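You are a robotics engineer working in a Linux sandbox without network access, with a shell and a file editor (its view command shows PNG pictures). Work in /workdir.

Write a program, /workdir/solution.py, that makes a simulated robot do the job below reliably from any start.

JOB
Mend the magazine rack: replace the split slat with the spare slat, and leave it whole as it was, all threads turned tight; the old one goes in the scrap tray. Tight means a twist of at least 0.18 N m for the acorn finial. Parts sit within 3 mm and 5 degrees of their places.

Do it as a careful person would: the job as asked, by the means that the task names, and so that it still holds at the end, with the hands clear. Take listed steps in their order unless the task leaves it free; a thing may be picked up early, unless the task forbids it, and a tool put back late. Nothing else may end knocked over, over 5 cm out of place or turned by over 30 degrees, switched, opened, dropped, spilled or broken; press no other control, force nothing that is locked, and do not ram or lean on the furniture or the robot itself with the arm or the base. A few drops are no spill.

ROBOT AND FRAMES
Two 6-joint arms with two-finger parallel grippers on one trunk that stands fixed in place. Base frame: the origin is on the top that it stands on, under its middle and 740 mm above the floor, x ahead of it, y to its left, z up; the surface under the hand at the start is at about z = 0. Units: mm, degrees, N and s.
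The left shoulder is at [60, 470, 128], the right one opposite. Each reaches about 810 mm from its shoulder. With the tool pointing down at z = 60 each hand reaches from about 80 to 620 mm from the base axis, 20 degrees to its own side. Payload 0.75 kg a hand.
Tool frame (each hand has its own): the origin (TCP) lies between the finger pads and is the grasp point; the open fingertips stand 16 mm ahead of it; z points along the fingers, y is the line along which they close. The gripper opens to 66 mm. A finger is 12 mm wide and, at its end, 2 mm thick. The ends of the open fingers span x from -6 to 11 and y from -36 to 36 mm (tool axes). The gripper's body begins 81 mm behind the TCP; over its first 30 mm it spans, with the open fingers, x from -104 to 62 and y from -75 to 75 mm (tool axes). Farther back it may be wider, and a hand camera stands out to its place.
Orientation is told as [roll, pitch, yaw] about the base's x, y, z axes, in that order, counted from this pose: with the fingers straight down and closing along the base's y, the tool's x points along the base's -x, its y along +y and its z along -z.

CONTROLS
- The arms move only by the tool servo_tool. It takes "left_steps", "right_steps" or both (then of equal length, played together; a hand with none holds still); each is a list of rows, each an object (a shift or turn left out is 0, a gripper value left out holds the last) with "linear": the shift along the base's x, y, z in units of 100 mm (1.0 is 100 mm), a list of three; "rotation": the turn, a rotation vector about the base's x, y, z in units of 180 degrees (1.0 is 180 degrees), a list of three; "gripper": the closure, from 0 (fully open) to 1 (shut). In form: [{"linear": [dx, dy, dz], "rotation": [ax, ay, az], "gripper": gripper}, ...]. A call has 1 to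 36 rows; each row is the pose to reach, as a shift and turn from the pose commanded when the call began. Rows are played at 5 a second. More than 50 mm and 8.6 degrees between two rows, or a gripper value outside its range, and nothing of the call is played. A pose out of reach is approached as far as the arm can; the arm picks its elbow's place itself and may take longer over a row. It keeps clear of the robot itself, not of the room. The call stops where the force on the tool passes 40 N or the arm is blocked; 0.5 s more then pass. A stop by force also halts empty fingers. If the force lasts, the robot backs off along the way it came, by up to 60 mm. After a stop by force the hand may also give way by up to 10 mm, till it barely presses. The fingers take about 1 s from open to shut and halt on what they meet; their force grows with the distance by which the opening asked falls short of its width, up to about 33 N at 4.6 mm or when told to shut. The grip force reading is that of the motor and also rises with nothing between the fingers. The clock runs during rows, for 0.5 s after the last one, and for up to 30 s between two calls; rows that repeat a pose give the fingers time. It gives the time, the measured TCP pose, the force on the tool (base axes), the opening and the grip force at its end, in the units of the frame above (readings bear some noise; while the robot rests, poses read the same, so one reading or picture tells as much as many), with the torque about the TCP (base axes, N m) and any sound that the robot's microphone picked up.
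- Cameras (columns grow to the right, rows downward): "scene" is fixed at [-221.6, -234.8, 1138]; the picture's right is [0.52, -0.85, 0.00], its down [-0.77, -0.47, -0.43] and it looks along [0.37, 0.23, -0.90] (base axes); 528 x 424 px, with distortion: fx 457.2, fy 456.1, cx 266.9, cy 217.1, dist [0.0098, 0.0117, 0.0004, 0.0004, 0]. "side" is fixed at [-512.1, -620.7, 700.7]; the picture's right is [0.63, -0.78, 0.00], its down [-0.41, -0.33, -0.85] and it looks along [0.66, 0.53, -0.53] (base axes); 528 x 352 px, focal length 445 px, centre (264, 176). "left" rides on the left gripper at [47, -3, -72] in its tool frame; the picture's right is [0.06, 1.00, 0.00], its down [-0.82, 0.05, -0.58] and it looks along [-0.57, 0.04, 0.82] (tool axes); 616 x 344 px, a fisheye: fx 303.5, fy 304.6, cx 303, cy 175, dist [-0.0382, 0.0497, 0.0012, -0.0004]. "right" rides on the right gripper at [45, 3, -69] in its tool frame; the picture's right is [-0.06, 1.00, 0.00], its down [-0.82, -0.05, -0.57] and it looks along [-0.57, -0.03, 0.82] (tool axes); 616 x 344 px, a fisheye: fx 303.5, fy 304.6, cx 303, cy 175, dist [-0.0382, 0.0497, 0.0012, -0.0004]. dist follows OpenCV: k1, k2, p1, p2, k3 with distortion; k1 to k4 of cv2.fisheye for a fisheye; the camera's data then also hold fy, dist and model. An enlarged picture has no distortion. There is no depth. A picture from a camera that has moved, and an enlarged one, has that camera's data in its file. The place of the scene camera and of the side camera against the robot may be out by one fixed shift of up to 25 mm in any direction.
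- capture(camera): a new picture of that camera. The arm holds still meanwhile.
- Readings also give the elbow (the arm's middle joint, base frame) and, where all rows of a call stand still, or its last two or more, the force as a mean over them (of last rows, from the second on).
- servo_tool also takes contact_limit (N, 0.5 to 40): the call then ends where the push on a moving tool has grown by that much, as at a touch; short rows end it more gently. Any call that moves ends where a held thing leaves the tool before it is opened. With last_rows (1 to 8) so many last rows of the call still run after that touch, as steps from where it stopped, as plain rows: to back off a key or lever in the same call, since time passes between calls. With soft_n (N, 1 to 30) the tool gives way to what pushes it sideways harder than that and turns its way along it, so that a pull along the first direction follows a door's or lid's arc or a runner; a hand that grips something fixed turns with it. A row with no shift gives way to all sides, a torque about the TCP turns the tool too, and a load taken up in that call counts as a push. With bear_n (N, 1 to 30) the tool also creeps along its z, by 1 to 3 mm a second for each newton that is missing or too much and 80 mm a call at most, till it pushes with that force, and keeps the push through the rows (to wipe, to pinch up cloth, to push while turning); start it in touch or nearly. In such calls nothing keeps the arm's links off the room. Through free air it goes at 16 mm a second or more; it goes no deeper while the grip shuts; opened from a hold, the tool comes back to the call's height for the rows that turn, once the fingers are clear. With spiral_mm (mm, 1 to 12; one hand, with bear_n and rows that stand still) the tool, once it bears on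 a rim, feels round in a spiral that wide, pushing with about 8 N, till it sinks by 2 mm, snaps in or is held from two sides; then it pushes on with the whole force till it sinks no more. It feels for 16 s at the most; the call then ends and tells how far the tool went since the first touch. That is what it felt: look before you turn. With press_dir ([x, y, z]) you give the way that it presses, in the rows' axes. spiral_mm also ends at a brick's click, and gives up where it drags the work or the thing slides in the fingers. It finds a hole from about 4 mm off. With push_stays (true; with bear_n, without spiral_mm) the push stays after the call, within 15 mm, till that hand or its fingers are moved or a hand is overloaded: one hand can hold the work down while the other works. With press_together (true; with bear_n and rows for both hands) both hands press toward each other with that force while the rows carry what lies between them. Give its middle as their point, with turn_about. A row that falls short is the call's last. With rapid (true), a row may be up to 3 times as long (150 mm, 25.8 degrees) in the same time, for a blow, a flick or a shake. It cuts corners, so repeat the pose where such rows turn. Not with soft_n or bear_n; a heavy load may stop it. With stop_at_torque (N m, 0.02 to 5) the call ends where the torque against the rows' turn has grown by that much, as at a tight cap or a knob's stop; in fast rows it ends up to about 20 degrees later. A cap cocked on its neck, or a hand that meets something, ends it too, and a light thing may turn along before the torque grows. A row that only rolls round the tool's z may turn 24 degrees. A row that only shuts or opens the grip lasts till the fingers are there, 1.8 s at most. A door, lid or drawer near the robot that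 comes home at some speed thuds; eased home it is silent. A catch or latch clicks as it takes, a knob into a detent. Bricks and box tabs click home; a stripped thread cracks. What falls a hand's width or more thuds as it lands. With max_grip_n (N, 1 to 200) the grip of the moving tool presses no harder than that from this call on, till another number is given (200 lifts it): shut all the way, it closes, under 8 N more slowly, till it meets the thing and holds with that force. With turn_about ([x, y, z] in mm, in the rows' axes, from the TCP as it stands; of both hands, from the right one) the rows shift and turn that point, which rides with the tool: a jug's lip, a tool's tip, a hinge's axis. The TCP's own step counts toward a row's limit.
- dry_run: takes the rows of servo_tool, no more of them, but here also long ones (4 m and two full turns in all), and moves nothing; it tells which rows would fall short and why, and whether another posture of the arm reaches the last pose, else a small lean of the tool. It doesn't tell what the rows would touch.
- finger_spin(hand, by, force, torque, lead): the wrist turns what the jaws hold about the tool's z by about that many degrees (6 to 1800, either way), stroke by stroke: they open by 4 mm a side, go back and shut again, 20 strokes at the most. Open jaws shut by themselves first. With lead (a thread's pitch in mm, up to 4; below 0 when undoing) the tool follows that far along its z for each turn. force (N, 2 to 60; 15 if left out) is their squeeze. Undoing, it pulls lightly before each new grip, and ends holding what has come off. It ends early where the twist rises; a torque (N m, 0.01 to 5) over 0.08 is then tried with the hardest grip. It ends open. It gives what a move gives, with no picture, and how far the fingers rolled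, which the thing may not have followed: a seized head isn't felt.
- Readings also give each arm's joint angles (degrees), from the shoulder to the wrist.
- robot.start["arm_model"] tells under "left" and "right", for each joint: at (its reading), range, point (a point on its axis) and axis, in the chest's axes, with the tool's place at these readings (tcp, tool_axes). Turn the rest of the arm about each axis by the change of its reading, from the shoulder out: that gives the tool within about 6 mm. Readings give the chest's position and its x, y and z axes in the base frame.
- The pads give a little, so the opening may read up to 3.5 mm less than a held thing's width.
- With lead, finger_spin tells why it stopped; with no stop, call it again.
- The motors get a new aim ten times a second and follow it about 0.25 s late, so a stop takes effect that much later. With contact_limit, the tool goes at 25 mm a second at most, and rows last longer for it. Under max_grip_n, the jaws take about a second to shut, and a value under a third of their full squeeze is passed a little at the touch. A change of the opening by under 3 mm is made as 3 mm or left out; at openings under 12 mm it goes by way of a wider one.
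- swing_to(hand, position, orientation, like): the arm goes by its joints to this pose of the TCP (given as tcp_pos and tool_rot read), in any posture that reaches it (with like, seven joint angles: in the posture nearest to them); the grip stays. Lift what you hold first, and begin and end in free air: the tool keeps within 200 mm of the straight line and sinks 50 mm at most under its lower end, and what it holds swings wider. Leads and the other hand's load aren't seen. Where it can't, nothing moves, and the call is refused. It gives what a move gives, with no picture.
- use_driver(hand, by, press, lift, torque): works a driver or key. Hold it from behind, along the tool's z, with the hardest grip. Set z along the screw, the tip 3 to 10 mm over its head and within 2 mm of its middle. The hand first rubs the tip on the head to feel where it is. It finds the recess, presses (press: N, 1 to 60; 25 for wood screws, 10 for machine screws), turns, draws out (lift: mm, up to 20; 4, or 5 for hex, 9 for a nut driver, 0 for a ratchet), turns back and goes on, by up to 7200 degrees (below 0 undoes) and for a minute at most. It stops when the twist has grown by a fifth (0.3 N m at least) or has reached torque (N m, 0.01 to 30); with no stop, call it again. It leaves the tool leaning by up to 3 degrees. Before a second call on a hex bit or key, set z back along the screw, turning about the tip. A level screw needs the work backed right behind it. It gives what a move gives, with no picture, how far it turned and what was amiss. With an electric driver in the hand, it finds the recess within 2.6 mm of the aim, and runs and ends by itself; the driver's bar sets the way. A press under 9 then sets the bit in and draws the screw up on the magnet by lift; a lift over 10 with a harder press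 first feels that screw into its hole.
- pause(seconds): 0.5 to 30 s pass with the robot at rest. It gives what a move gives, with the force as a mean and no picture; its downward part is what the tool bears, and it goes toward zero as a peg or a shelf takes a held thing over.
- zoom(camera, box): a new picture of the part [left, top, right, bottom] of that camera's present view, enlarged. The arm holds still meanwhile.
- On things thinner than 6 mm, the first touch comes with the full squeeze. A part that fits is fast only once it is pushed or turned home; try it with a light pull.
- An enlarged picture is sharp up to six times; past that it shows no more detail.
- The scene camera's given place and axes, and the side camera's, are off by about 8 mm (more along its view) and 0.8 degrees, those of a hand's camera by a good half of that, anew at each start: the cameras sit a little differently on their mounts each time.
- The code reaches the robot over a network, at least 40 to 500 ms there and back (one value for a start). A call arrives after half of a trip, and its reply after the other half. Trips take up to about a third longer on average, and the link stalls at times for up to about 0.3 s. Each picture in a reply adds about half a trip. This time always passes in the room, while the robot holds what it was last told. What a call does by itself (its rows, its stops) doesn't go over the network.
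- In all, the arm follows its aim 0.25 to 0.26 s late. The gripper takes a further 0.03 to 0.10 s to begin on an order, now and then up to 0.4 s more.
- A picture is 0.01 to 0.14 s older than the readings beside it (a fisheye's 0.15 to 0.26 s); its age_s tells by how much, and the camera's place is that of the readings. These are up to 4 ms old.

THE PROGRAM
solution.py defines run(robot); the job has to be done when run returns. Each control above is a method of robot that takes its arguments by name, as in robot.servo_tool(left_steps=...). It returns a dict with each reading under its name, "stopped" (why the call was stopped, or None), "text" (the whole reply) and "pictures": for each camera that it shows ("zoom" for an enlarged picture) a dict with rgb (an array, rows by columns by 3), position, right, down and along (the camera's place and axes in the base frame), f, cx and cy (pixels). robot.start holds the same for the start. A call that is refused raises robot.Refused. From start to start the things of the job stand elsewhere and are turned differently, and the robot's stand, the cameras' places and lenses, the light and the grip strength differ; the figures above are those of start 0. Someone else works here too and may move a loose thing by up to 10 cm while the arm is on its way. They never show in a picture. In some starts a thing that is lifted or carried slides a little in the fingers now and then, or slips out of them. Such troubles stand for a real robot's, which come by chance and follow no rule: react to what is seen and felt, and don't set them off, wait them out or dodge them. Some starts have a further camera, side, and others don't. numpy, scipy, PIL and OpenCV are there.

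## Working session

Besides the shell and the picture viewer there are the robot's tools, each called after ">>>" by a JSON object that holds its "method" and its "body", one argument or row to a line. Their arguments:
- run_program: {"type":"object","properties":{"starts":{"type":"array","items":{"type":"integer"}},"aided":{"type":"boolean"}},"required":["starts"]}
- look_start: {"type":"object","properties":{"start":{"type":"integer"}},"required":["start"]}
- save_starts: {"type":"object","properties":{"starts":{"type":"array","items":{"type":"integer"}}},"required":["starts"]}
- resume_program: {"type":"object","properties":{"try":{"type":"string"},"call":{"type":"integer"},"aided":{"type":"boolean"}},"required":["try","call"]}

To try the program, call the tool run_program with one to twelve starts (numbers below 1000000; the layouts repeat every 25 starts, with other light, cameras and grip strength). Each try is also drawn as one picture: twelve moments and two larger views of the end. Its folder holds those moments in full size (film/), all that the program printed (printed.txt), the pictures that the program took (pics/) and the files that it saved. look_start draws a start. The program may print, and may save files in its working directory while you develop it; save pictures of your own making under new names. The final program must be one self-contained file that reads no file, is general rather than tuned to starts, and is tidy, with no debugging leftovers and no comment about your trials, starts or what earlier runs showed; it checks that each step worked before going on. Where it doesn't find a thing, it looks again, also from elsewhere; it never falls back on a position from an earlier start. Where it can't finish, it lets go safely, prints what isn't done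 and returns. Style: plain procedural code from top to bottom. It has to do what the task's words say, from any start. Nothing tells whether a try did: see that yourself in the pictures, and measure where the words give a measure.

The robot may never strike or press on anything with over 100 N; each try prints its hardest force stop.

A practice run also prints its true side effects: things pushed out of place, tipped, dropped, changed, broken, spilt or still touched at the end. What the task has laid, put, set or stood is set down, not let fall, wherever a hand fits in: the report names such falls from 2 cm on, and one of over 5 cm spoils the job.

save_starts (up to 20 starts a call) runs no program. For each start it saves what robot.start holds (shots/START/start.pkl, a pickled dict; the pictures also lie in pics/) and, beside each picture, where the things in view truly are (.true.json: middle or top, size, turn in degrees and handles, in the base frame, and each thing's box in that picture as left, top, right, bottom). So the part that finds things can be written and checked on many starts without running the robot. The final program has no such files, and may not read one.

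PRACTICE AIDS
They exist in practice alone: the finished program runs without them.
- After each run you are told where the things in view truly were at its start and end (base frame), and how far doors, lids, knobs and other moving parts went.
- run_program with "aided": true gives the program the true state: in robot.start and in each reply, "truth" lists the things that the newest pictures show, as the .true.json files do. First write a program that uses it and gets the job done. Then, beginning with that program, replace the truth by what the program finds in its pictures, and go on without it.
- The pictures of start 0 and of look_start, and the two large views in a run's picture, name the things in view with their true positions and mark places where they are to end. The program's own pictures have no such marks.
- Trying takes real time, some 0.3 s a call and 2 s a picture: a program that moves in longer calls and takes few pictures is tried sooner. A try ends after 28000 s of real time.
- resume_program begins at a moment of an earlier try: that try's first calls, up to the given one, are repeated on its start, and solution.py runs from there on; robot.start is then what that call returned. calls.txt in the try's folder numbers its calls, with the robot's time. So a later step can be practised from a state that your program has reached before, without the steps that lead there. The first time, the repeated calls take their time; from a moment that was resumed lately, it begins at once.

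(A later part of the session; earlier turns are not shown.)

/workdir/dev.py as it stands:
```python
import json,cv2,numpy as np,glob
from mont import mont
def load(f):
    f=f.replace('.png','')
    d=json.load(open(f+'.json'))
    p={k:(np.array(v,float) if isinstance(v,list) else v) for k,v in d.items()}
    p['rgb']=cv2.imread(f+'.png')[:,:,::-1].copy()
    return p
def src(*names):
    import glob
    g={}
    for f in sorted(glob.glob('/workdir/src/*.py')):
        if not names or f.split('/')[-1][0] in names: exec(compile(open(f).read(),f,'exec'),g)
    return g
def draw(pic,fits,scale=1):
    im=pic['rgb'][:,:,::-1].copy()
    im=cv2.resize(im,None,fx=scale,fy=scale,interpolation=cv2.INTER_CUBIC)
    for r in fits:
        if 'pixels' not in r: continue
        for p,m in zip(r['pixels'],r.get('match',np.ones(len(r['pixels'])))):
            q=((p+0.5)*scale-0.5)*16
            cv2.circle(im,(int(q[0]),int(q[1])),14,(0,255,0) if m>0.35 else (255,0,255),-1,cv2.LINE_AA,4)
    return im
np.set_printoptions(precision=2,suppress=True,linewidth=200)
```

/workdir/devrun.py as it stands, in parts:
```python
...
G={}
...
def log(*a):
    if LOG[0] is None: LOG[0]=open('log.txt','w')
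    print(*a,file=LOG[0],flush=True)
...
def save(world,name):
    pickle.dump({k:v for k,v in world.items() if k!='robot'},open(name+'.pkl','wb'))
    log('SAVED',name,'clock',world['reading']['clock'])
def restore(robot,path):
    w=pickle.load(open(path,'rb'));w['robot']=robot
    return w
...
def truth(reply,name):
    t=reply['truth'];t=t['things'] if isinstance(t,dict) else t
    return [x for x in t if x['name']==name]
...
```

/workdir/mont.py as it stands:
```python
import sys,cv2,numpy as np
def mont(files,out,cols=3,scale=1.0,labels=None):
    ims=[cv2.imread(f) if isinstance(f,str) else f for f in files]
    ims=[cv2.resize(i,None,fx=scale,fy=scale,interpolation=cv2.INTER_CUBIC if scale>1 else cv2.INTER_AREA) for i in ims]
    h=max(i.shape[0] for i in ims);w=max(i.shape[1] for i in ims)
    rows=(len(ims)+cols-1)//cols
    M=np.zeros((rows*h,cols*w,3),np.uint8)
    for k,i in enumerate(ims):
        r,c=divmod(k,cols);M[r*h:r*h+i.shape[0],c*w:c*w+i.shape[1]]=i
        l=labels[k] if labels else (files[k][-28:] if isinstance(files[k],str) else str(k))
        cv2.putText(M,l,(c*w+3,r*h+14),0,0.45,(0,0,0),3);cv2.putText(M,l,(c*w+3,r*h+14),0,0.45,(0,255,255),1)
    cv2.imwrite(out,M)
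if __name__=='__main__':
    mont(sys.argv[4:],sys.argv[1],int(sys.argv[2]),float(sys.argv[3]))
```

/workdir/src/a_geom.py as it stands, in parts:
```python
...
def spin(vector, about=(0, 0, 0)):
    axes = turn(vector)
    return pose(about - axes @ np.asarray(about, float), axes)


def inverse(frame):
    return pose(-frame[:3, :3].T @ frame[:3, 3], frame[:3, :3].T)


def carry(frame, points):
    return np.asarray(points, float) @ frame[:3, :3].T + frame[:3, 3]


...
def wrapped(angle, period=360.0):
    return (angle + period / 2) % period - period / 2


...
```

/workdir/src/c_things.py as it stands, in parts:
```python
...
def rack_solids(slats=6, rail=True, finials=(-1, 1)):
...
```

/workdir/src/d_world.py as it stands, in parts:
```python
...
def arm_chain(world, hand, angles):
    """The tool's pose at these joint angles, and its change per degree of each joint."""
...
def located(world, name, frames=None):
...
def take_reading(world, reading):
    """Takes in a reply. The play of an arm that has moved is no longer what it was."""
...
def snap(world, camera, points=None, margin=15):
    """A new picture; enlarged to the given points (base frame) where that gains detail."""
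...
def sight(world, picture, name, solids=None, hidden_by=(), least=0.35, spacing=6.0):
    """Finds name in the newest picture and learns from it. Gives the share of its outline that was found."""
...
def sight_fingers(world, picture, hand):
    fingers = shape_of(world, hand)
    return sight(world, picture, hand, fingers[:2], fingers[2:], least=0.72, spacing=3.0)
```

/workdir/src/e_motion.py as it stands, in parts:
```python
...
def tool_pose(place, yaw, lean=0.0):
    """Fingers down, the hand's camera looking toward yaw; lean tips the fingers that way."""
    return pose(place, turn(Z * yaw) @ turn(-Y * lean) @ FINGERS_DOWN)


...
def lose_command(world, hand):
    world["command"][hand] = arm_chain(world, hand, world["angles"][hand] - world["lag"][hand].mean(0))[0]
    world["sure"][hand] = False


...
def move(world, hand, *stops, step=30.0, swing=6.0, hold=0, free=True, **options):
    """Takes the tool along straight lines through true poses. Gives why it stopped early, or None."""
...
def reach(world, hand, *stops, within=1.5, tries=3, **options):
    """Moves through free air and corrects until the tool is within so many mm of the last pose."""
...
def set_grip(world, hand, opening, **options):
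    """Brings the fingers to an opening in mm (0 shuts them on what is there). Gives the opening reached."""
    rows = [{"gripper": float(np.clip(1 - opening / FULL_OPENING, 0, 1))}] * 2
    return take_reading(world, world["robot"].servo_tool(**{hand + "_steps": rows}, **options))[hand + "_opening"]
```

View /workdir/v/a.png

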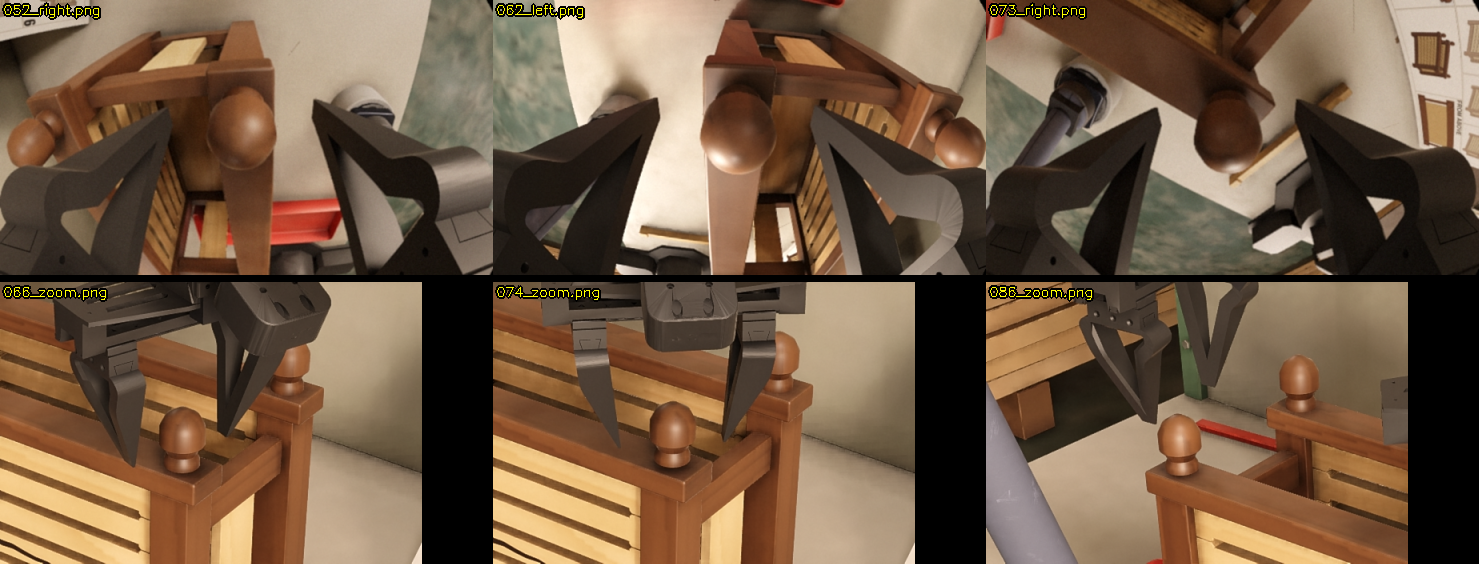

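```bash
cd /workdir && cat >> src/e_motion.py <<'EOF'


def roll(world, hand, degrees, step=20.0, **options):
    """Turns the wrist alone, anticlockwise as seen from behind the hand."""
    first = world["command"][hand]
    count = int(np.ceil(abs(degrees) / step))
    rows = [{"rotation": list(-first[:3, 2] * wrapped(degrees * (k + 1) / count) / 180)} for k in range(count)]
    reply = take_reading(world, world["robot"].servo_tool(**{hand + "_steps": rows}, **options))
    world["command"][hand] = first @ spin(-Z * degrees)
    if reply["stopped"]:
        lose_command(world, hand)
    return reply["stopped"]
EOF
cat > solution.py <<'EOF'
import sys; sys.path.insert(0,'/workdir')
import devrun; globals().update({k:v for k,v in devrun.G.items() if not k.startswith('__')})
def look(w,h,names=('rack',)):
    p=snap(w,h); sight_fingers(w,p,h)
    for n in names: sight(w,p,n)
def st(w,h,tag):
    r=w['reading'];T=inverse(located(w,'rack'))@located(w,h)
    log(tag,'t',r['clock'],T[:3,3].round(1),'q6 %.0f'%w['angles'][h][5],'F',r[h+'_contact_force'],'T',r[h+'_wrist_torque'],r[h+'_opening'],r[h+'_grip_force'],r['stopped'],r['text'][r['text'].find('1.0]]')+6:][:200])
def run(robot):
    w=restore(robot,'/workdir/runs/010_start0/a.pkl')
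    R=located(w,'rack')
    reach(w,'left',R@tool_pose((0,136,300),-90),R@tool_pose((0,260,300),-90),within=5)
    h='right';s=-1
    for k in range(10):
        roll(w,h,-150-w['angles'][h][5]); st(w,h,'back')
        set_grip(w,h,0); st(w,h,'grip')
        roll(w,h,300); st(w,h,'roll')
        set_grip(w,h,44); st(w,h,'open')
        r=robot.zoom(camera='side',box=[265,130,335,200])
        log([(t['centre'],t['yaw'],t['tilt']) for t in truth(r,'acorn finial')])
        if k%3==0: snap(w,h)
    save(w,'b')
EOF
```

```text
(no output)
```

>>> {"method": "resume_program", "body": {
  "try": "runs/010_start0",
  "call": 52,
  "aided": true
}}

```text
start 0: the program ran to its end; ended at 124 s after 55 calls; force stops 0; side effects: wr frame was pushed out of place; picture: runs/011_start0/film.png
truly, at the start (base frame, mm): ash slat middle [78.0, -50.0, 56.0], turned -90.0 degrees; ash slat middle [78.0, -50.0, 81.0], turned -90.0 degrees; spare slat middle [106.0, -298.0, 12.0], turned -3.0 degrees; ash slat middle [78.0, -50.0, 131.0], turned -90.0 degrees; ash slat middle [78.0, -50.0, 156.0], turned -90.0 degrees; ash slat middle [78.0, -50.0, 181.0], turned -90.0 degrees; top rail middle [78.0, -50.0, 204.0], turned -90.0 degrees; acorn finial middle [78.0, 86.0, 231.0], turned -90.0 degrees; acorn finial middle [78.0, -186.0, 231.0], turned -90.0 degrees; split slat middle [78.0, -50.0, 106.0], turned -90.0 degrees; scrap top [130.0, 260.0, 4.0], turned -90.0 degrees; leaflet middle [432.0, -390.0, 133.0], turned -105.0 degrees; magazine rack middle [141.0, -50.0, 125.0], turned -90.0 degrees; carpenter pencil middle [539.0, 457.0, 4.0], turned -84.0 degrees; scrap tray middle [130.0, 260.0, 18.0], turned -90.0 degrees
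truly, at the end (base frame, mm): ash slat middle [166.0, 16.0, 56.0], turned -90.0 degrees; ash slat middle [166.0, 16.0, 81.0], turned -90.0 degrees; spare slat middle [106.0, -298.0, 12.0], turned -3.0 degrees; ash slat middle [166.0, 16.0, 131.0], turned -90.0 degrees; ash slat middle [166.0, 16.0, 156.0], turned -90.0 degrees; ash slat middle [166.0, 16.0, 181.0], turned -90.0 degrees; top rail middle [166.0, 16.0, 204.0], turned -90.0 degrees; acorn finial middle [165.0, 152.0, 231.0], turned -90.0 degrees; acorn finial middle [166.0, -120.0, 232.0], turned -157.0 degrees; split slat middle [166.0, 16.0, 106.0], turned -90.0 degrees; scrap top [130.0, 260.0, 4.0], turned -90.0 degrees; magazine rack middle [229.0, 16.0, 125.0], turned -90.0 degrees; scrap tray middle [130.0, 260.0, 18.0], turned -90.0 degrees; leaflet middle [432.0, -390.0, 133.0], turned -105.0 degrees
```

```bash
cd /workdir; cat runs/011_start0/log.txt | cut -c1-220
```

```text
mv 70 l [160.4 273.8 300. ] err [-0.4  2.   0.2] [-0.6 -0.2 -0.1] dq [-0.2 -0.7  0.5  0.1 -0.4 -0.3] F [2.9, -6.4, 5.1] o 66.1  
back t 71.8 [  -0.9 -135.1  237.6] q6 121 F [2.4, 8.9, 5.1] T [-0.28, 0.0, -0.02] 65.8 0.1 None 
grip t 73.5 [  -1.1 -135.3  237.6] q6 121 F [2.4, 6.8, 4.0] T [-0.25, 0.08, 0.0] 26.2 33.2 None 
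roll t 77.4 [  -0.  -135.   238.3] q6 -171 F [0.2, 3.8, 0.6] T [-0.02, 0.22, -0.37] 26.2 32.9 None 
open t 78.7 [  -1.3 -134.6  238.1] q6 -172 F [0.6, 7.2, 1.8] T [-0.14, 0.14, -0.43] 44.4 0.1 None 
[([166.0, 150.0, 231.0], -88.0, 0), ([176.0, -122.0, 232.0], -155.0, 0)]
back t 80.1 [  -1.8 -134.7  238.1] q6 -172 F [-0.1, 2.7, -1.6] T [0.31, 0.01, -0.37] 44.4 0.0 None 
grip t 81.6 [  -0.9 -135.   238.2] q6 -171 F [1.3, 4.3, -1.0] T [-0.06, 0.04, -0.45] 26.2 33.4 None 
roll t 82.5 [  -0.9 -135.   238.2] q6 -171 F [-0.1, 2.4, 0.7] T [0.08, 0.01, -0.38] 26.2 32.9 None 
open t 83.8 [  -2.6 -134.5  238.3] q6 -171 F [-1.5, 0.0, -1.4] T [0.18, -0.12, -0.38] 44.4 0.0 None 
[([166.0, 150.0, 231.0], -88.0, 0), ([175.0, -122.0, 232.0], -155.0, 0)]
back t 85.0 [  -3.8 -133.9  237.7] q6 -171 F [2.2, 9.5, 3.9] T [-0.19, 0.19, -0.4] 44.4 0.1 None 
grip t 86.5 [  -2.2 -134.8  237.6] q6 -172 F [0.0, 2.3, -0.8] T [0.12, -0.11, -0.38] 26.2 33.3 None 
roll t 87.5 [  -2.2 -134.8  237.6] q6 -172 F [1.4, 3.4, 0.8] T [0.07, 0.02, -0.37] 26.2 33.2 None 
open t 88.7 [  -4.5 -134.1  238. ] q6 -171 F [0.0, 1.6, -0.2] T [0.24, -0.15, -0.35] 44.4 0.1 None 
[([166.0, 150.0, 231.0], -88.0, 0), ([174.0, -122.0, 232.0], -156.0, 0)]
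back t 90.0 [  -5.3 -134.   237.8] q6 -171 F [0.0, 4.5, 1.5] T [0.1, -0.08, -0.39] 44.4 0.2 None 
grip t 91.5 [  -3.7 -134.1  237.7] q6 -171 F [1.3, 5.0, 0.2] T [-0.14, 0.05, -0.43] 26.2 32.7 None 
roll t 92.3 [  -3.7 -134.1  237.7] q6 -171 F [2.3, 6.4, 2.2] T [-0.22, 0.11, -0.44] 26.2 32.7 None 
open t 93.7 [  -5.7 -133.5  237.7] q6 -172 F [0.4, 6.4, 1.5] T [0.04, -0.08, -0.44] 44.4 0.0 None 
[([165.0, 151.0, 231.0], -89.0, 0), ([172.0, -121.0, 232.0], -156.0, 0)]
back t 95.1 [  -6.8 -133.4  237.8] q6 -171 F [-0.7, 4.8, 2.1] T [0.04, -0.07, -0.42] 44.4 0.0 None 
grip t 96.7 [  -6.5 -133.6  237.8] q6 -172 F [0.4, 4.1, 0.2] T [-0.22, -0.02, -0.44] 26.2 33.0 None 
roll t 97.6 [  -6.5 -133.5  237.8] q6 -172 F [1.6, 7.3, 4.4] T [-0.2, 0.07, -0.43] 26.2 32.3 None 
open t 99.1 [  -8.8 -132.8  237.7] q6 -171 F [-0.2, 4.9, 0.8] T [0.08, -0.1, -0.4] 44.4 0.1 None 
[([165.0, 151.0, 231.0], -89.0, 0), ([170.0, -121.0, 232.0], -157.0, 0)]
back t 100.3 [  -9.  -132.8  237.6] q6 -171 F [1.3, 7.9, 3.4] T [0.01, -0.06, -0.45] 44.4 0.1 None 
grip t 101.9 [  -7.9 -134.   237.6] q6 -172 F [0.5, 2.6, 0.4] T [-0.02, 0.06, -0.42] 26.2 33.1 None 
roll t 102.8 [  -7.9 -134.   237.6] q6 -172 F [1.1, 6.3, 2.7] T [-0.13, 0.14, -0.42] 26.2 32.5 None 
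open t 104.1 [ -10.2 -133.1  237.8] q6 -171 F [-0.5, 1.9, -0.3] T [0.02, -0.05, -0.44] 44.4 0.0 None 
[([165.0, 151.0, 231.0], -89.0, 0), ([168.0, -121.0, 232.0], -157.0, 0)]
back t 105.3 [ -10.2 -133.1  237.8] q6 -172 F [-1.0, 2.1, 0.9] T [0.04, -0.1, -0.47] 44.4 0.0 None 
grip t 106.8 [  -9.  -133.7  237.6] q6 -172 F [1.1, 1.6, -0.4] T [-0.05, 0.02, -0.41] 26.2 33.1 None 
roll t 107.7 [  -9.  -133.7  237.6] q6 -172 F [0.6, 1.7, -0.4] T [0.01, 0.02, -0.39] 26.2 33.2 None 
open t 109.0 [ -10.5 -133.   237.8] q6 -172 F [0.3, 1.8, -0.4] T [0.09, -0.09, -0.43] 44.4 0.0 None 
[([165.0, 152.0, 231.0], -90.0, 0), ([167.0, -120.0, 232.0], -157.0, 0)]
back t 110.5 [ -10.6 -133.1  237.8] q6 -172 F [-1.1, 1.6, -0.3] T [0.08, -0.09, -0.41] 44.4 0.1 None 
grip t 111.8 [  -9.9 -133.4  237.9] q6 -171 F [-0.4, 2.3, 0.4] T [-0.03, 0.04, -0.38] 26.2 32.9 None 
roll t 112.7 [  -9.9 -133.5  237.9] q6 -171 F [0.5, 1.7, 0.3] T [0.0, 0.04, -0.38] 26.2 32.9 None 
open t 114.0 [ -10.1 -133.3  238. ] q6 -172 F [-0.6, 1.8, 0.2] T [0.03, -0.07, -0.45] 44.4 0.1 None 
[([165.0, 152.0, 231.0], -90.0, 0), ([167.0, -120.0, 232.0], -157.0, 0)]
back t 115.2 [ -10.2 -133.3  238. ] q6 -172 F [-0.2, 1.6, -0.5] T [0.03, -0.1, -0.46] 44.4 0.0 None 
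grip t 116.7 [ -10.2 -133.3  238. ] q6 -172 F [0.9, 4.1, 3.2] T [-0.17, 0.08, -0.46] 26.2 32.9 None 
roll t 117.6 [ -10.2 -133.3  238. ] q6 -172 F [-0.1, 4.7, 2.9] T [-0.2, 0.14, -0.43] 26.2 32.4 None 
open t 118.9 [ -10.3 -133.4  238. ] q6 -172 F [0.4, 4.9, 2.8] T [-0.2, -0.05, -0.48] 44.4 0.1 None 
[([165.0, 152.0, 231.0], -90.0, 0), ([166.0, -120.0, 232.0], -157.0, 0)]
back t 120.1 [ -10.3 -133.4  237.9] q6 -172 F [0.4, 3.8, 2.6] T [-0.18, -0.01, -0.44] 44.4 0.1 None 
grip t 121.6 [ -10.3 -133.4  237.9] q6 -172 F [-0.3, 2.6, -0.8] T [-0.07, 0.04, -0.43] 26.2 32.8 None 
roll t 122.5 [ -10.3 -133.4  237.9] q6 -172 F [0.5, 1.1, 0.4] T [-0.09, 0.01, -0.41] 26.2 33.1 None 
open t 123.8 [ -10.4 -133.4  237.9] q6 -172 F [-1.0, 1.2, -0.2] T [0.05, -0.1, -0.4] 44.4 0.0 None 
[([165.0, 152.0, 231.0], -90.0, 0), ([166.0, -120.0, 232.0], -157.0, 0)]
SAVED b clock 123.8
```

```bash
cd /workdir && cat >> src/e_motion.py <<'EOF'


def wrist_angle(world, hand):
    """How far the wrist is turned anticlockwise from the middle of its range."""
    tool, rates = arm_chain(world, hand, world["angles"][hand])
    return -world["angles"][hand][5] * np.sign(rates[3:, 5] @ tool[:3, 2])
EOF
sed -i "s/-150-w\['angles'\]\[h\]\[5\]/-150-wrist_angle(w,h)/" solution.py
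```

```text
(no output)
```

>>> {"method": "resume_program", "body": {
  "try": "runs/010_start0",
  "call": 52,
  "aided": true
}}

```text
start 0: the program ran to its end; ended at 177 s after 55 calls; force stops 0; side effects: wr frame was pushed out of place; picture: runs/012_start0/film.png
truly, at the start (base frame, mm): ash slat middle [78.0, -50.0, 56.0], turned -90.0 degrees; ash slat middle [78.0, -50.0, 81.0], turned -90.0 degrees; spare slat middle [106.0, -298.0, 12.0], turned -3.0 degrees; ash slat middle [78.0, -50.0, 131.0], turned -90.0 degrees; ash slat middle [78.0, -50.0, 156.0], turned -90.0 degrees; ash slat middle [78.0, -50.0, 181.0], turned -90.0 degrees; top rail middle [78.0, -50.0, 204.0], turned -90.0 degrees; acorn finial middle [78.0, 86.0, 231.0], turned -90.0 degrees; acorn finial middle [78.0, -186.0, 231.0], turned -90.0 degrees; split slat middle [78.0, -50.0, 106.0], turned -90.0 degrees; scrap top [130.0, 260.0, 4.0], turned -90.0 degrees; leaflet middle [432.0, -390.0, 133.0], turned -105.0 degrees; magazine rack middle [141.0, -50.0, 125.0], turned -90.0 degrees; carpenter pencil middle [539.0, 457.0, 4.0], turned -84.0 degrees; scrap tray middle [130.0, 260.0, 18.0], turned -90.0 degrees
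truly, at the end (base frame, mm): ash slat middle [170.0, 13.0, 56.0], turned -88.0 degrees; ash slat middle [170.0, 13.0, 81.0], turned -88.0 degrees; spare slat middle [106.0, -298.0, 12.0], turned -3.0 degrees; ash slat middle [170.0, 13.0, 131.0], turned -88.0 degrees; ash slat middle [170.0, 13.0, 156.0], turned -88.0 degrees; ash slat middle [170.0, 13.0, 181.0], turned -88.0 degrees; top rail middle [170.0, 13.0, 204.0], turned -88.0 degrees; acorn finial middle [165.0, 149.0, 231.0], turned -88.0 degrees; acorn finial middle [176.0, -122.0, 237.0], turned 23.0 degrees; split slat middle [170.0, 13.0, 106.0], turned -88.0 degrees; scrap top [130.0, 260.0, 4.0], turned -90.0 degrees; magazine rack middle [233.0, 16.0, 125.0], turned -88.0 degrees; scrap tray middle [130.0, 260.0, 18.0], turned -90.0 degrees; leaflet middle [432.0, -390.0, 133.0], turned -105.0 degrees
```

```bash
cd /workdir; cat runs/012_start0/log.txt | cut -c1-220
```

```text
mv 70 l [160.4 273.8 300. ] err [-0.1  1.7  0.4] [-0.5 -0.2 -0.2] dq [-0.2 -0.6  0.4  0.  -0.3 -0.4] F [2.0, -7.5, 5.4] o 66.1  
back t 72.1 [  -0.9 -135.7  238. ] q6 150 F [1.4, 3.0, 0.3] T [-0.08, 0.08, 0.03] 65.8 0.1 None 
grip t 73.8 [  -0.7 -135.7  238.1] q6 150 F [0.5, 4.3, 1.7] T [-0.25, 0.01, 0.0] 26.2 32.8 None 
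roll t 77.5 [  -0.2 -135.6  238.8] q6 -149 F [0.1, -0.3, 0.6] T [0.27, 0.17, 0.0] 26.2 32.9 None 
open t 78.9 [  -0.4 -135.5  238.8] q6 -150 F [0.5, -0.5, -1.1] T [0.07, 0.11, 0.01] 44.4 0.0 None 
[([165.0, 149.0, 231.0], -88.0, 0), ([176.0, -122.0, 232.0], -149.0, 0)]
back t 83.2 [  -1.2 -135.7  238.9] q6 149 F [-0.6, -3.2, -1.9] T [-0.06, 0.05, -0.01] 44.4 0.2 None 
grip t 84.8 [  -1.  -135.3  238.9] q6 150 F [1.7, 3.7, 1.9] T [-0.21, 0.01, 0.02] 26.2 32.9 None 
roll t 88.5 [  -0.1 -135.6  239.4] q6 -150 F [2.0, 3.2, 1.2] T [-0.05, 0.26, -0.05] 26.2 32.9 None 
open t 89.7 [  -0.2 -135.6  239.4] q6 -151 F [0.3, 1.3, 0.0] T [0.24, -0.05, -0.02] 44.4 0.1 None 
[([165.0, 150.0, 231.0], -88.0, 0), ([176.0, -122.0, 233.0], 150.0, 0)]
back t 94.0 [  -1.9 -135.3  239.5] q6 150 F [0.0, -0.5, -2.3] T [0.25, -0.02, 0.04] 44.4 0.2 None 
grip t 95.5 [  -1.9 -135.4  239.5] q6 150 F [0.0, -2.8, 0.5] T [0.22, 0.23, 0.06] 26.2 33.4 None 
roll t 99.2 [  -0.7 -135.6  240.2] q6 -149 F [-1.0, -2.2, 1.1] T [0.15, 0.11, -0.01] 26.2 32.9 None 
open t 100.5 [  -0.2 -135.7  240.2] q6 -150 F [1.0, 1.0, 0.5] T [-0.11, 0.12, -0.01] 44.4 0.0 None 
[([165.0, 149.0, 231.0], -88.0, 0), ([175.0, -122.0, 233.0], 89.0, 0)]
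back t 104.5 [  -1.7 -135.9  240.1] q6 149 F [-1.0, -1.0, -1.2] T [-0.06, -0.07, -0.02] 44.4 0.1 None 
grip t 105.9 [  -1.8 -135.2  240.1] q6 150 F [1.7, 5.6, 4.6] T [-0.27, 0.13, -0.03] 26.2 32.3 None 
roll t 109.8 [  -0.5 -135.3  240.5] q6 -150 F [0.7, 3.8, 1.0] T [-0.16, 0.12, -0.03] 26.2 33.0 None 
open t 111.2 [  -0.6 -135.6  240.6] q6 -150 F [-1.0, -3.2, -3.4] T [0.28, -0.07, 0.02] 44.4 0.0 None 
[([165.0, 149.0, 231.0], -88.0, 0), ([175.0, -122.0, 234.0], 28.0, 0)]
back t 115.7 [  -0.8 -135.3  240. ] q6 149 F [0.3, 1.1, -0.4] T [0.22, -0.07, 0.02] 44.4 0.0 None 
grip t 117.2 [  -1.4 -136.7  240. ] q6 150 F [1.4, 4.7, 6.1] T [-0.32, 0.08, -0.03] 26.2 32.4 None 
roll t 120.9 [  -1.4 -136.3  240.6] q6 -150 F [1.0, 1.5, 3.8] T [0.25, 0.09, -0.03] 26.2 32.8 None 
open t 122.3 [  -0.6 -135.9  240.7] q6 -150 F [1.5, 2.6, 2.8] T [-0.22, 0.16, -0.12] 44.4 0.1 None 
[([165.0, 149.0, 231.0], -88.0, 0), ([175.0, -122.0, 235.0], -32.0, 0)]
back t 126.2 [  -0.6 -135.4  240.6] q6 149 F [0.8, 0.3, 1.2] T [0.1, 0.04, 0.02] 44.4 0.1 None 
grip t 127.7 [  -1.2 -135.3  240.3] q6 150 F [0.1, 0.0, -0.9] T [-0.03, 0.05, 0.01] 26.2 33.3 None 
roll t 131.4 [  -0.  -135.6  241.1] q6 -150 F [0.4, -2.8, -1.2] T [0.19, 0.1, 0.0] 26.2 33.6 None 
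open t 132.9 [  -0.  -135.6  241. ] q6 -150 F [0.7, 3.4, 2.0] T [0.03, -0.03, -0.02] 44.4 0.1 None 
[([165.0, 149.0, 231.0], -88.0, 0), ([176.0, -122.0, 236.0], -95.0, 0)]
back t 137.0 [  -1.  -136.3  240.8] q6 150 F [-0.4, -0.3, 1.3] T [-0.19, 0.14, -0.03] 44.4 0.0 None 
grip t 138.5 [  -1.  -136.2  240.8] q6 150 F [-0.7, -3.5, -0.6] T [0.26, -0.08, 0.01] 26.2 33.5 None 
roll t 142.2 [  -0.5 -136.2  241.2] q6 -150 F [1.4, 4.6, 4.9] T [-0.15, 0.06, -0.05] 26.2 32.8 None 
open t 143.6 [  -0.5 -136.2  241.2] q6 -151 F [-0.3, 0.0, 0.7] T [0.06, -0.05, 0.03] 44.4 0.0 None 
[([165.0, 149.0, 231.0], -88.0, 0), ([176.0, -122.0, 237.0], -156.0, 0)]
back t 148.1 [  -0.9 -135.5  239.9] q6 150 F [0.3, 0.6, -0.7] T [0.06, 0.04, -0.02] 44.4 0.1 None 
grip t 149.5 [  -0.8 -136.   239.9] q6 150 F [-0.4, -2.5, -0.4] T [0.12, 0.1, -0.01] 26.2 33.2 None 
roll t 153.2 [  -0.4 -135.8  240.3] q6 -150 F [0.5, -0.7, -0.6] T [-0.04, -0.1, -0.01] 26.2 32.7 None 
open t 154.6 [  -0.4 -135.8  240.2] q6 -150 F [-0.8, -3.0, -2.1] T [0.2, -0.01, 0.0] 44.4 0.1 None 
[([165.0, 149.0, 231.0], -88.0, 0), ([176.0, -122.0, 237.0], 144.0, 0)]
back t 158.6 [  -1.6 -136.1  240.2] q6 149 F [0.8, 3.4, 3.2] T [-0.23, -0.07, 0.0] 44.4 0.0 None 
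grip t 160.0 [  -1.2 -135.9  239.9] q6 150 F [-0.5, -2.5, -0.9] T [0.18, -0.11, -0.02] 26.2 32.8 None 
roll t 163.7 [   0.1 -135.6  240.1] q6 -150 F [1.4, 3.0, 2.4] T [-0.15, 0.05, -0.05] 26.2 32.8 None 
open t 165.0 [  -0.3 -135.7  240.1] q6 -150 F [0.1, 0.3, -1.1] T [0.26, -0.11, 0.01] 44.4 0.2 None 
[([165.0, 149.0, 231.0], -88.0, 0), ([175.0, -122.0, 237.0], 84.0, 0)]
back t 169.2 [  -1.  -135.9  239.5] q6 150 F [-1.2, -3.3, -2.0] T [0.16, -0.06, -0.01] 44.4 0.0 None 
grip t 170.7 [  -0.9 -136.4  239.6] q6 150 F [-1.1, -2.1, 0.0] T [0.22, -0.1, 0.0] 25.2 32.9 None 
roll t 174.4 [  -0.5 -135.7  239.7] q6 -150 F [1.1, 4.4, 1.6] T [-0.09, 0.03, 0.02] 25.2 33.4 None 
open t 175.9 [  -0.7 -136.   239.7] q6 -150 F [-0.7, -2.5, -2.5] T [0.23, -0.09, 0.0] 44.1 0.1 None 
[([165.0, 149.0, 231.0], -88.0, 0), ([176.0, -122.0, 237.0], 23.0, 0)]
SAVED b clock 175.9
```

```bash
cd /workdir && tail -2 runs/012_start0/calls.txt && cat > solution.py <<'EOF'
import sys; sys.path.insert(0,'/workdir')
import devrun; globals().update({k:v for k,v in devrun.G.items() if not k.startswith('__')})
def look(w,h,names=('rack',)):
    p=snap(w,h); sight_fingers(w,p,h)
    for n in names: sight(w,p,n)
def run(robot):
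    w=restore(robot,'/workdir/runs/012_start0/b.pkl')
    R=located(w,'rack'); w['shapes']['rack']=rack_solids(finials=())
    for h in ('right','left'):
        s=SIDE[h]
        if h=='left':
            reach(w,h,R@tool_pose((0,s*136,290),-90*s,0)); look(w,h); R=located(w,'rack')
            reach(w,h,R@tool_pose((0,s*136,237),-90*s,0),within=1)
            for k in range(8):
                set_grip(w,h,44);roll(w,h,-150-wrist_angle(w,h)); set_grip(w,h,0); roll(w,h,300)
            set_grip(w,h,44)
        roll(w,h,-wrist_angle(w,h))
        reach(w,h,R@tool_pose((0,s*136,242),-90*s,0),within=1)
        log('grip',set_grip(w,h,0)); snap(w,h)
        reach(w,h,R@tool_pose((0,s*136,275),-90*s,0),step=5)
        snap(w,h); snap(w,'side',carry(R,[(0,s*136,z) for z in(205,280)]),10)
        spot=(225,-215) if h=='right' else (330,380)
        reach(w,h,tool_pose((spot[0],spot[1],290),-70*s),tool_pose((spot[0],spot[1],40),-70*s),within=2)
        move(w,h,tool_pose((spot[0],spot[1],20),-70*s),step=4,free=False)
        set_grip(w,h,50); reach(w,h,tool_pose((spot[0],spot[1],70),-70*s),within=5); look(w,h,())
        reach(w,h,tool_pose((spot[0],spot[1],300),-70*s),within=5); set_grip(w,h,66)
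        reach(w,h,R@tool_pose((0,s*170,270),-90*s,10),within=5); look(w,h); R=located(w,'rack')
        snap(w,h,carry(R,[(x,s*136+y,212) for x in (-20,20) for y in(-20,20)]))
        reach(w,h,R@tool_pose((0,s*250,300),-90*s,10),within=5)
    h='left'
    reach(w,h,R@tool_pose((0,0,250),-90,10)); look(w,h); R=located(w,'rack')
    reach(w,h,R@tool_pose((0,0,214),-90,10),within=1)
    log('grip',set_grip(w,h,0)); snap(w,h)
    save(w,'c')
    move(w,h,R@tool_pose((0,0,260),-90,10),step=5,free=False)
    snap(w,h); snap(w,'side',carry(R,[(0,-136,z) for z in(180,270)]),10)
    w['shapes']['rack']=rack_solids(finials=(),rail=False)
    reach(w,h,R@tool_pose((0,0,330),-90,10),within=5)
    snap(w,'side',carry(R,[(0,-136,z) for z in(180,340)]),10);snap(w,'side',carry(R,[(0,136,z) for z in(180,340)]),10)
    spot=(420,170)
    reach(w,h,tool_pose((420,120,330),-90,10),tool_pose((420,120,35),-90,10),within=2)
    move(w,h,tool_pose((420,120,14),-90,10),step=4,free=False)
    set_grip(w,h,66); reach(w,h,tool_pose((420,120,100),-90,10),within=5); look(w,h,())
    reach(w,h,tool_pose((420,120,300),-90,10),within=5)
    for h in HANDS:
        s=SIDE[h]
        for p,yaw,lean in (((0,120,250),-90,0),((30,190,260),-110,10),((10,20,260),-90,20)):
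            reach(w,h,R@tool_pose((p[0],s*p[1],p[2]),s*yaw,lean),within=5); look(w,h); R=located(w,'rack')
            e=s if p[1]>100 else -s
            snap(w,h,carry(R,[(x,e*130+y,z) for x in (-18,18) for y in(-25,22) for z in(190,220)]))
        reach(w,h,R@tool_pose((0,s*250,300),-90*s,10),within=5)
    save(w,'d')
EOF
```

```text
106 176.1 s zoom
107 176.4 s capture
```

>>> {"method": "resume_program", "body": {
  "try": "runs/012_start0",
  "call": 107,
  "aided": true
}}

```text
start 0: the program ran to its end; ended at 406 s after 139 calls; force stops 7, the hardest at 40 N; side effects: wr frame was pushed out of place; wr rail is still touched; wr frame is still touched; wr slat5 is still touched; picture: runs/013_start0/film.png
truly, at the start (base frame, mm): ash slat middle [78.0, -50.0, 56.0], turned -90.0 degrees; ash slat middle [78.0, -50.0, 81.0], turned -90.0 degrees; spare slat middle [106.0, -298.0, 12.0], turned -3.0 degrees; ash slat middle [78.0, -50.0, 131.0], turned -90.0 degrees; ash slat middle [78.0, -50.0, 156.0], turned -90.0 degrees; ash slat middle [78.0, -50.0, 181.0], turned -90.0 degrees; top rail middle [78.0, -50.0, 204.0], turned -90.0 degrees; acorn finial middle [78.0, 86.0, 231.0], turned -90.0 degrees; acorn finial middle [78.0, -186.0, 231.0], turned -90.0 degrees; split slat middle [78.0, -50.0, 106.0], turned -90.0 degrees; scrap top [130.0, 260.0, 4.0], turned -90.0 degrees; leaflet middle [432.0, -390.0, 133.0], turned -105.0 degrees; magazine rack middle [141.0, -50.0, 125.0], turned -90.0 degrees; carpenter pencil middle [539.0, 457.0, 4.0], turned -84.0 degrees; scrap tray middle [130.0, 260.0, 18.0], turned -90.0 degrees
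truly, at the end (base frame, mm): ash slat middle [268.0, 95.0, 95.0], turned -88.0 degrees; ash slat middle [272.0, 91.0, 119.0], turned -88.0 degrees; spare slat middle [106.0, -298.0, 12.0], turned -3.0 degrees; ash slat middle [278.0, 84.0, 168.0], turned -88.0 degrees; ash slat middle [282.0, 81.0, 192.0], turned -88.0 degrees; ash slat middle [286.0, 76.0, 226.0], turned -88.0 degrees; top rail middle [347.0, 99.0, 145.0], turned -79.0 degrees; acorn finial middle [332.0, 377.0, 19.0], turned 167.0 degrees; acorn finial middle [321.0, -163.0, 14.0], turned -67.0 degrees; split slat middle [275.0, 88.0, 143.0], turned -88.0 degrees; scrap top [130.0, 260.0, 4.0], turned -90.0 degrees; magazine rack middle [340.0, 89.0, 154.0], turned -88.0 degrees; scrap tray middle [130.0, 260.0, 18.0], turned -90.0 degrees; leaflet middle [432.0, -390.0, 133.0], turned -105.0 degrees; carpenter pencil middle [539.0, 457.0, 4.0], turned -84.0 degrees
```

```bash
cd /workdir; grep -v "^mv" runs/013_start0/log.txt | cut -c1-200; ls runs/013_start0/pics/*png
```

```text
grip 26.2
  see 001 right camera f303 right share 0.83 n 148 step [ 0.   -0.01 -0.08 -0.01 -0.02 -0.01] sur 0.4 sd [0.09 0.06 0.21 0.09 0.12 0.11] 
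  see 002 right camera f303 right share 0.69 n 126 step [ 0.03 -0.    0.1  -0.01  0.03  0.01] sur 0.5 sd [0.1  0.07 0.21 0.09 0.11 0.11] REJECTED
  see 003 right camera f303 rack share 0.52 n 227 step [ 1.75  1.06 -0.3   0.01  0.01 -0.01] sur 2.9 sd [0.31 0.3  0.34 0.07 0.09 0.07] 
  see 004 left camera f303 left share 0.73 n 137 step [ 0.06 -0.06 -0.09  0.02  0.05  0.03] sur 0.5 sd [0.09 0.08 0.21 0.13 0.16 0.14] 
  see 005 left camera f303 rack share 0.56 n 258 step [ 1.94  0.89 -0.46  0.05 -0.11  0.11] sur 2.3 sd [0.29 0.27 0.3  0.07 0.09 0.07] 
grip 26.2
  see 006 left camera f303 left share 0.93 n 173 step [-0.03  0.    0.02  0.05  0.03  0.02] sur 0.4 sd [0.08 0.06 0.21 0.12 0.15 0.13] 
  see 007 left camera f303 left share 0.71 n 133 step [ 0.01 -0.05  0.05  0.03  0.02  0.01] sur 0.4 sd [0.08 0.07 0.2  0.11 0.14 0.12] REJECTED
  see 008 left camera f303 rack share 0.54 n 234 step [ 1.52 -1.7   0.5  -0.02 -0.12 -0.16] sur 3.5 sd [0.3  0.31 0.34 0.07 0.09 0.07] 
  see 009 left camera f303 left share 0.73 n 137 step [-0.06 -0.09  0.01  0.06 -0.01 -0.05] sur 0.9 sd [0.08 0.07 0.19 0.11 0.14 0.12] 
  see 010 left camera f303 rack share 0.53 n 134 step [ 0.33 -0.41 -0.11 -0.02 -0.03 -0.22] sur 1.7 sd [0.31 0.39 0.27 0.1  0.09 0.09] 
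grip 31.1
SAVED c clock 352.2
  see 011 left camera f303 left share 0.41 n 75 step [ 0.08 -0.01 -0.04 -0.01  0.01  0.  ] sur 0.4 sd [0.13 0.08 0.26 0.11 0.14 0.13] REJECTED
  see 012 left camera f303 left share 0.59 n 107 step [ 0.1  -0.01 -0.13 -0.02  0.01 -0.  ] sur 0.6 sd [0.1  0.07 0.22 0.11 0.14 0.12] REJECTED
  see 013 left camera f303 rack share 0.04 n 6 step [-0.11 -0.11  0.3   0.    0.01  0.  ] sur 0.3 sd [0.79 0.91 0.89 0.15 0.16 0.14] REJECTED
  see 014 left camera f303 left share 0.55 n 101 step [ 0.01 -0.   -0.02 -0.01  0.01  0.  ] sur 0.2 sd [0.1  0.07 0.24 0.11 0.14 0.13] REJECTED
  see 015 left camera f303 rack share 0.07 n 11 step [-0.08  0.21 -0.07 -0.01  0.01 -0.01] sur 0.2 sd [0.65 0.8  0.75 0.15 0.15 0.13] REJECTED
  see 016 left camera f303 left share 0.53 n 96 step [-0.   -0.01 -0.01 -0.01  0.01 -0.  ] sur 0.1 sd [0.11 0.07 0.24 0.11 0.14 0.13] REJECTED
  see 017 left camera f303 rack share 0.05 n 8 step [-0.13  0.03  0.01  0.    0.   -0.02] sur 0.2 sd [0.6  0.83 0.77 0.14 0.15 0.12] REJECTED
  see 018 right camera f303 right share 0.74 n 135 step [ 0.05 -0.01 -0.01 -0.01  0.02  0.01] sur 0.3 sd [0.09 0.07 0.2  0.09 0.11 0.1 ] 
  see 019 right camera f303 rack share 0.02 n 9 step [ 0.06  0.03  0.04  0.   -0.01  0.  ] sur 0.1 sd [0.6  0.75 0.62 0.14 0.13 0.13] REJECTED
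  see 020 right camera f303 right share 0.75 n 137 step [-0.05 -0.04 -0.02 -0.01 -0.01 -0.01] sur 0.3 sd [0.09 0.07 0.19 0.09 0.11 0.1 ] 
  see 021 right camera f303 rack share 0.02 n 8 step [ 0.04  0.06  0.03  0.   -0.   -0.  ] sur 0.1 sd [0.74 0.72 0.6  0.13 0.14 0.13] REJECTED
  see 022 right camera f303 right share 0.53 n 94 step [-0.03  0.   -0.01 -0.03  0.01  0.01] sur 0.4 sd [0.1  0.08 0.21 0.09 0.11 0.1 ] REJECTED
  see 023 right camera f303 rack share 0.05 n 17 step [-0.05 -0.06 -0.2  -0.    0.   -0.01] sur 0.3 sd [0.51 0.84 0.5  0.14 0.13 0.13] REJECTED
SAVED d clock 405.6
runs/013_start0/pics/135_right.png
runs/013_start0/pics/143_right.png
runs/013_start0/pics/146_right.png
runs/013_start0/pics/147_zoom.png
runs/013_start0/pics/157_right.png
runs/013_start0/pics/162_right.png
runs/013_start0/pics/163_zoom.png
runs/013_start0/pics/169_left.png
runs/013_start0/pics/219_left.png
runs/013_start0/pics/224_left.png
runs/013_start0/pics/225_zoom.png
runs/013_start0/pics/232_left.png
runs/013_start0/pics/236_left.png
runs/013_start0/pics/237_zoom.png
runs/013_start0/pics/244_left.png
runs/013_start0/pics/250_left.png
runs/013_start0/pics/252_left.png
runs/013_start0/pics/253_zoom.png
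runs/013_start0/pics/255_zoom.png
runs/013_start0/pics/256_zoom.png
runs/013_start0/pics/262_left.png
runs/013_start0/pics/270_left.png
runs/013_start0/pics/271_zoom.png
runs/013_start0/pics/273_left.png
runs/013_start0/pics/274_zoom.png
runs/013_start0/pics/276_left.png
runs/013_start0/pics/277_zoom.png
runs/013_start0/pics/280_right.png
runs/013_start0/pics/281_zoom.png
runs/013_start0/pics/283_right.png
runs/013_start0/pics/284_zoom.png
runs/013_start0/pics/286_right.png
runs/013_start0/pics/287_zoom.png
```

```bash
cd /workdir/runs/013_start0/pics && python3 ../../../mont.py ../../../v/a.png 3 0.8 146_right.png 147_zoom.png 163_zoom.png 237_zoom.png 157_right.png 232_left.png 250_left.png 253_zoom.png 255_zoom.png; grep -A22 "SAVED c" ../log.txt | cut -c1-200
```

```text
SAVED c clock 352.2
mv 355 l [171.2  14.3 260. ] err [-0.2  0.4 -2.8] [ 0.2  0.1 -0.3] dq [-0.  -0.1  0.6  0.1 -0.3 -0.3] F [-3.7, 12.8, -9.3] o 31.1  
mv 357 l [171.2  14.3 330. ] err [ 0.4  1.6 -0.2] [ 0.1 -0.1 -0.5] dq [-0.1 -0.5  0.8  0.  -0.2 -0.6] F [-3.4, 16.8, -13.6] o 31.1  
mv 374 l [420. 120.  14.] err [-94.8 -54.8 127.9] [-3.6 -2.6 -4.3] dq [ 13.  -14.8  -1.   -2.   10.3  10.9] F [-11.7, 1.9, 31.0] o 31.1 fell short ?
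mv 381 l [420. 120. 100.] err [-62.9 -45.7  39.5] [-3.7 -4.8 -4.9] dq [ 9.6 -7.2  4.4 -1.8 -3.7  4.8] F [10.2, -8.6, 2.3] o 49.3 stopped in row 3 (left hand): the force on the tool passed its limit at
  see 011 left camera f303 left share 0.41 n 75 step [ 0.08 -0.01 -0.04 -0.01  0.01  0.  ] sur 0.4 sd [0.13 0.08 0.26 0.11 0.14 0.13] REJECTED
mv 384 l [420. 120. 300.] err [-14.4  -4.1 -15.5] [ 1.7  2.2 -0.9] dq [ 1.4 -3.6  9.7  0.  -3.5  0.1] F [-17.7, 16.8, -26.8] o 49.0  ?
mv 386 l [420. 120. 300.] err [  2.1   0.1 -11.8] [1.5 1.4 0.1] dq [-0.1  1.4 -0.3 -0.1  0.9 -0. ] F [-9.7, 7.8, -21.5] o 49.0  
mv 387 l [420. 120. 300.] err [  3.6  -1.5 -18.4] [ 1.8  1.7 -0.1] dq [-0.1  1.4  1.2 -0.2 -0.1 -0.3] F [6.7, -6.1, -8.7] o 49.0  
mv 388 l [420. 120. 300.] err [ 1.   1.  -8.9] [ 1.4  1.2 -0.2] dq [-0.1  1.2 -0.4 -0.2  1.1 -0.2] F [-11.3, 10.5, -21.7] o 49.0  
mv 389 l [166.6 134.2 250. ] err [257.1 -18.5 -12.5] [-3.9  5.6 -1.4] dq [-31.1  39.1 -56.7   7.4  18.9 -29.9] F [-16.6, 17.2, -25.1] o 49.0 stopped in row 2 (left hand): the force on the tool passed 
  see 012 left camera f303 left share 0.59 n 107 step [ 0.1  -0.01 -0.13 -0.02  0.01 -0.  ] sur 0.6 sd [0.1  0.07 0.22 0.11 0.14 0.12] REJECTED
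  see 013 left camera f303 rack share 0.04 n 6 step [-0.11 -0.11  0.3   0.    0.01  0.  ] sur 0.3 sd [0.79 0.91 0.89 0.15 0.16 0.14] REJECTED
mv 391 l [193.9 205.3 260. ] err [225.5 -87.8 -52.9] [ 9.4  6.9 16. ] dq [-16.9  53.3 -63.1  -0.1  21.3   1.8] F [-18.6, 16.4, -14.5] o 49.3 stopped in row 2 (left hand): the force on the tool passed 
  see 014 left camera f303 left share 0.55 n 101 step [ 0.01 -0.   -0.02 -0.01  0.01  0.  ] sur 0.2 sd [0.1  0.07 0.24 0.11 0.14 0.13] REJECTED
  see 015 left camera f303 rack share 0.07 n 11 step [-0.08  0.21 -0.07 -0.01  0.01 -0.01] sur 0.2 sd [0.65 0.8  0.75 0.15 0.15 0.13] REJECTED
mv 393 l [180.4  34.6 260. ] err [186.7  63.8 -70.6] [16.1  8.4 -2. ] dq [-25.5  21.7 -20.4   3.4  20.4 -25. ] F [-12.7, 12.9, -15.0] o 49.3 stopped in row 4 (left hand): the force on the tool passed 
  see 016 left camera f303 left share 0.53 n 96 step [-0.   -0.01 -0.01 -0.01  0.01 -0.  ] sur 0.1 sd [0.11 0.07 0.24 0.11 0.14 0.13] REJECTED
  see 017 left camera f303 rack share 0.05 n 8 step [-0.13  0.03  0.01  0.    0.   -0.02] sur 0.2 sd [0.6  0.83 0.77 0.14 0.15 0.12] REJECTED
mv 395 l [161.6 264.1 300. ] err [ 170.7 -127.7 -118.7] [8.8 8.9 0.7] dq [-13.2  46.  -27.9   2.7  -4.5 -12.5] F [-10.3, 8.9, -14.2] o 49.3 stopped in row 4 (left hand): the force on the tool passed i
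mv 397 r [ 175.8 -105.7  250. ] err [-1.4  0.6  0.8] [ 0.  -0.3  0. ] dq [ 0.3 -0.  -0.1 -0.2  0.   0.3] F [-3.6, -9.5, -5.9] o 66.1  
  see 018 right camera f303 right share 0.74 n 135 step [ 0.05 -0.01 -0.01 -0.01  0.02  0.01] sur 0.3 sd [0.09 0.07 0.2  0.09 0.11 0.1 ] 
  see 019 right camera f303 rack share 0.02 n 9 step [ 0.06  0.03  0.04  0.   -0.01  0.  ] sur 0.1 sd [0.6  0.75 0.62 0.14 0.13 0.13] REJECTED
```

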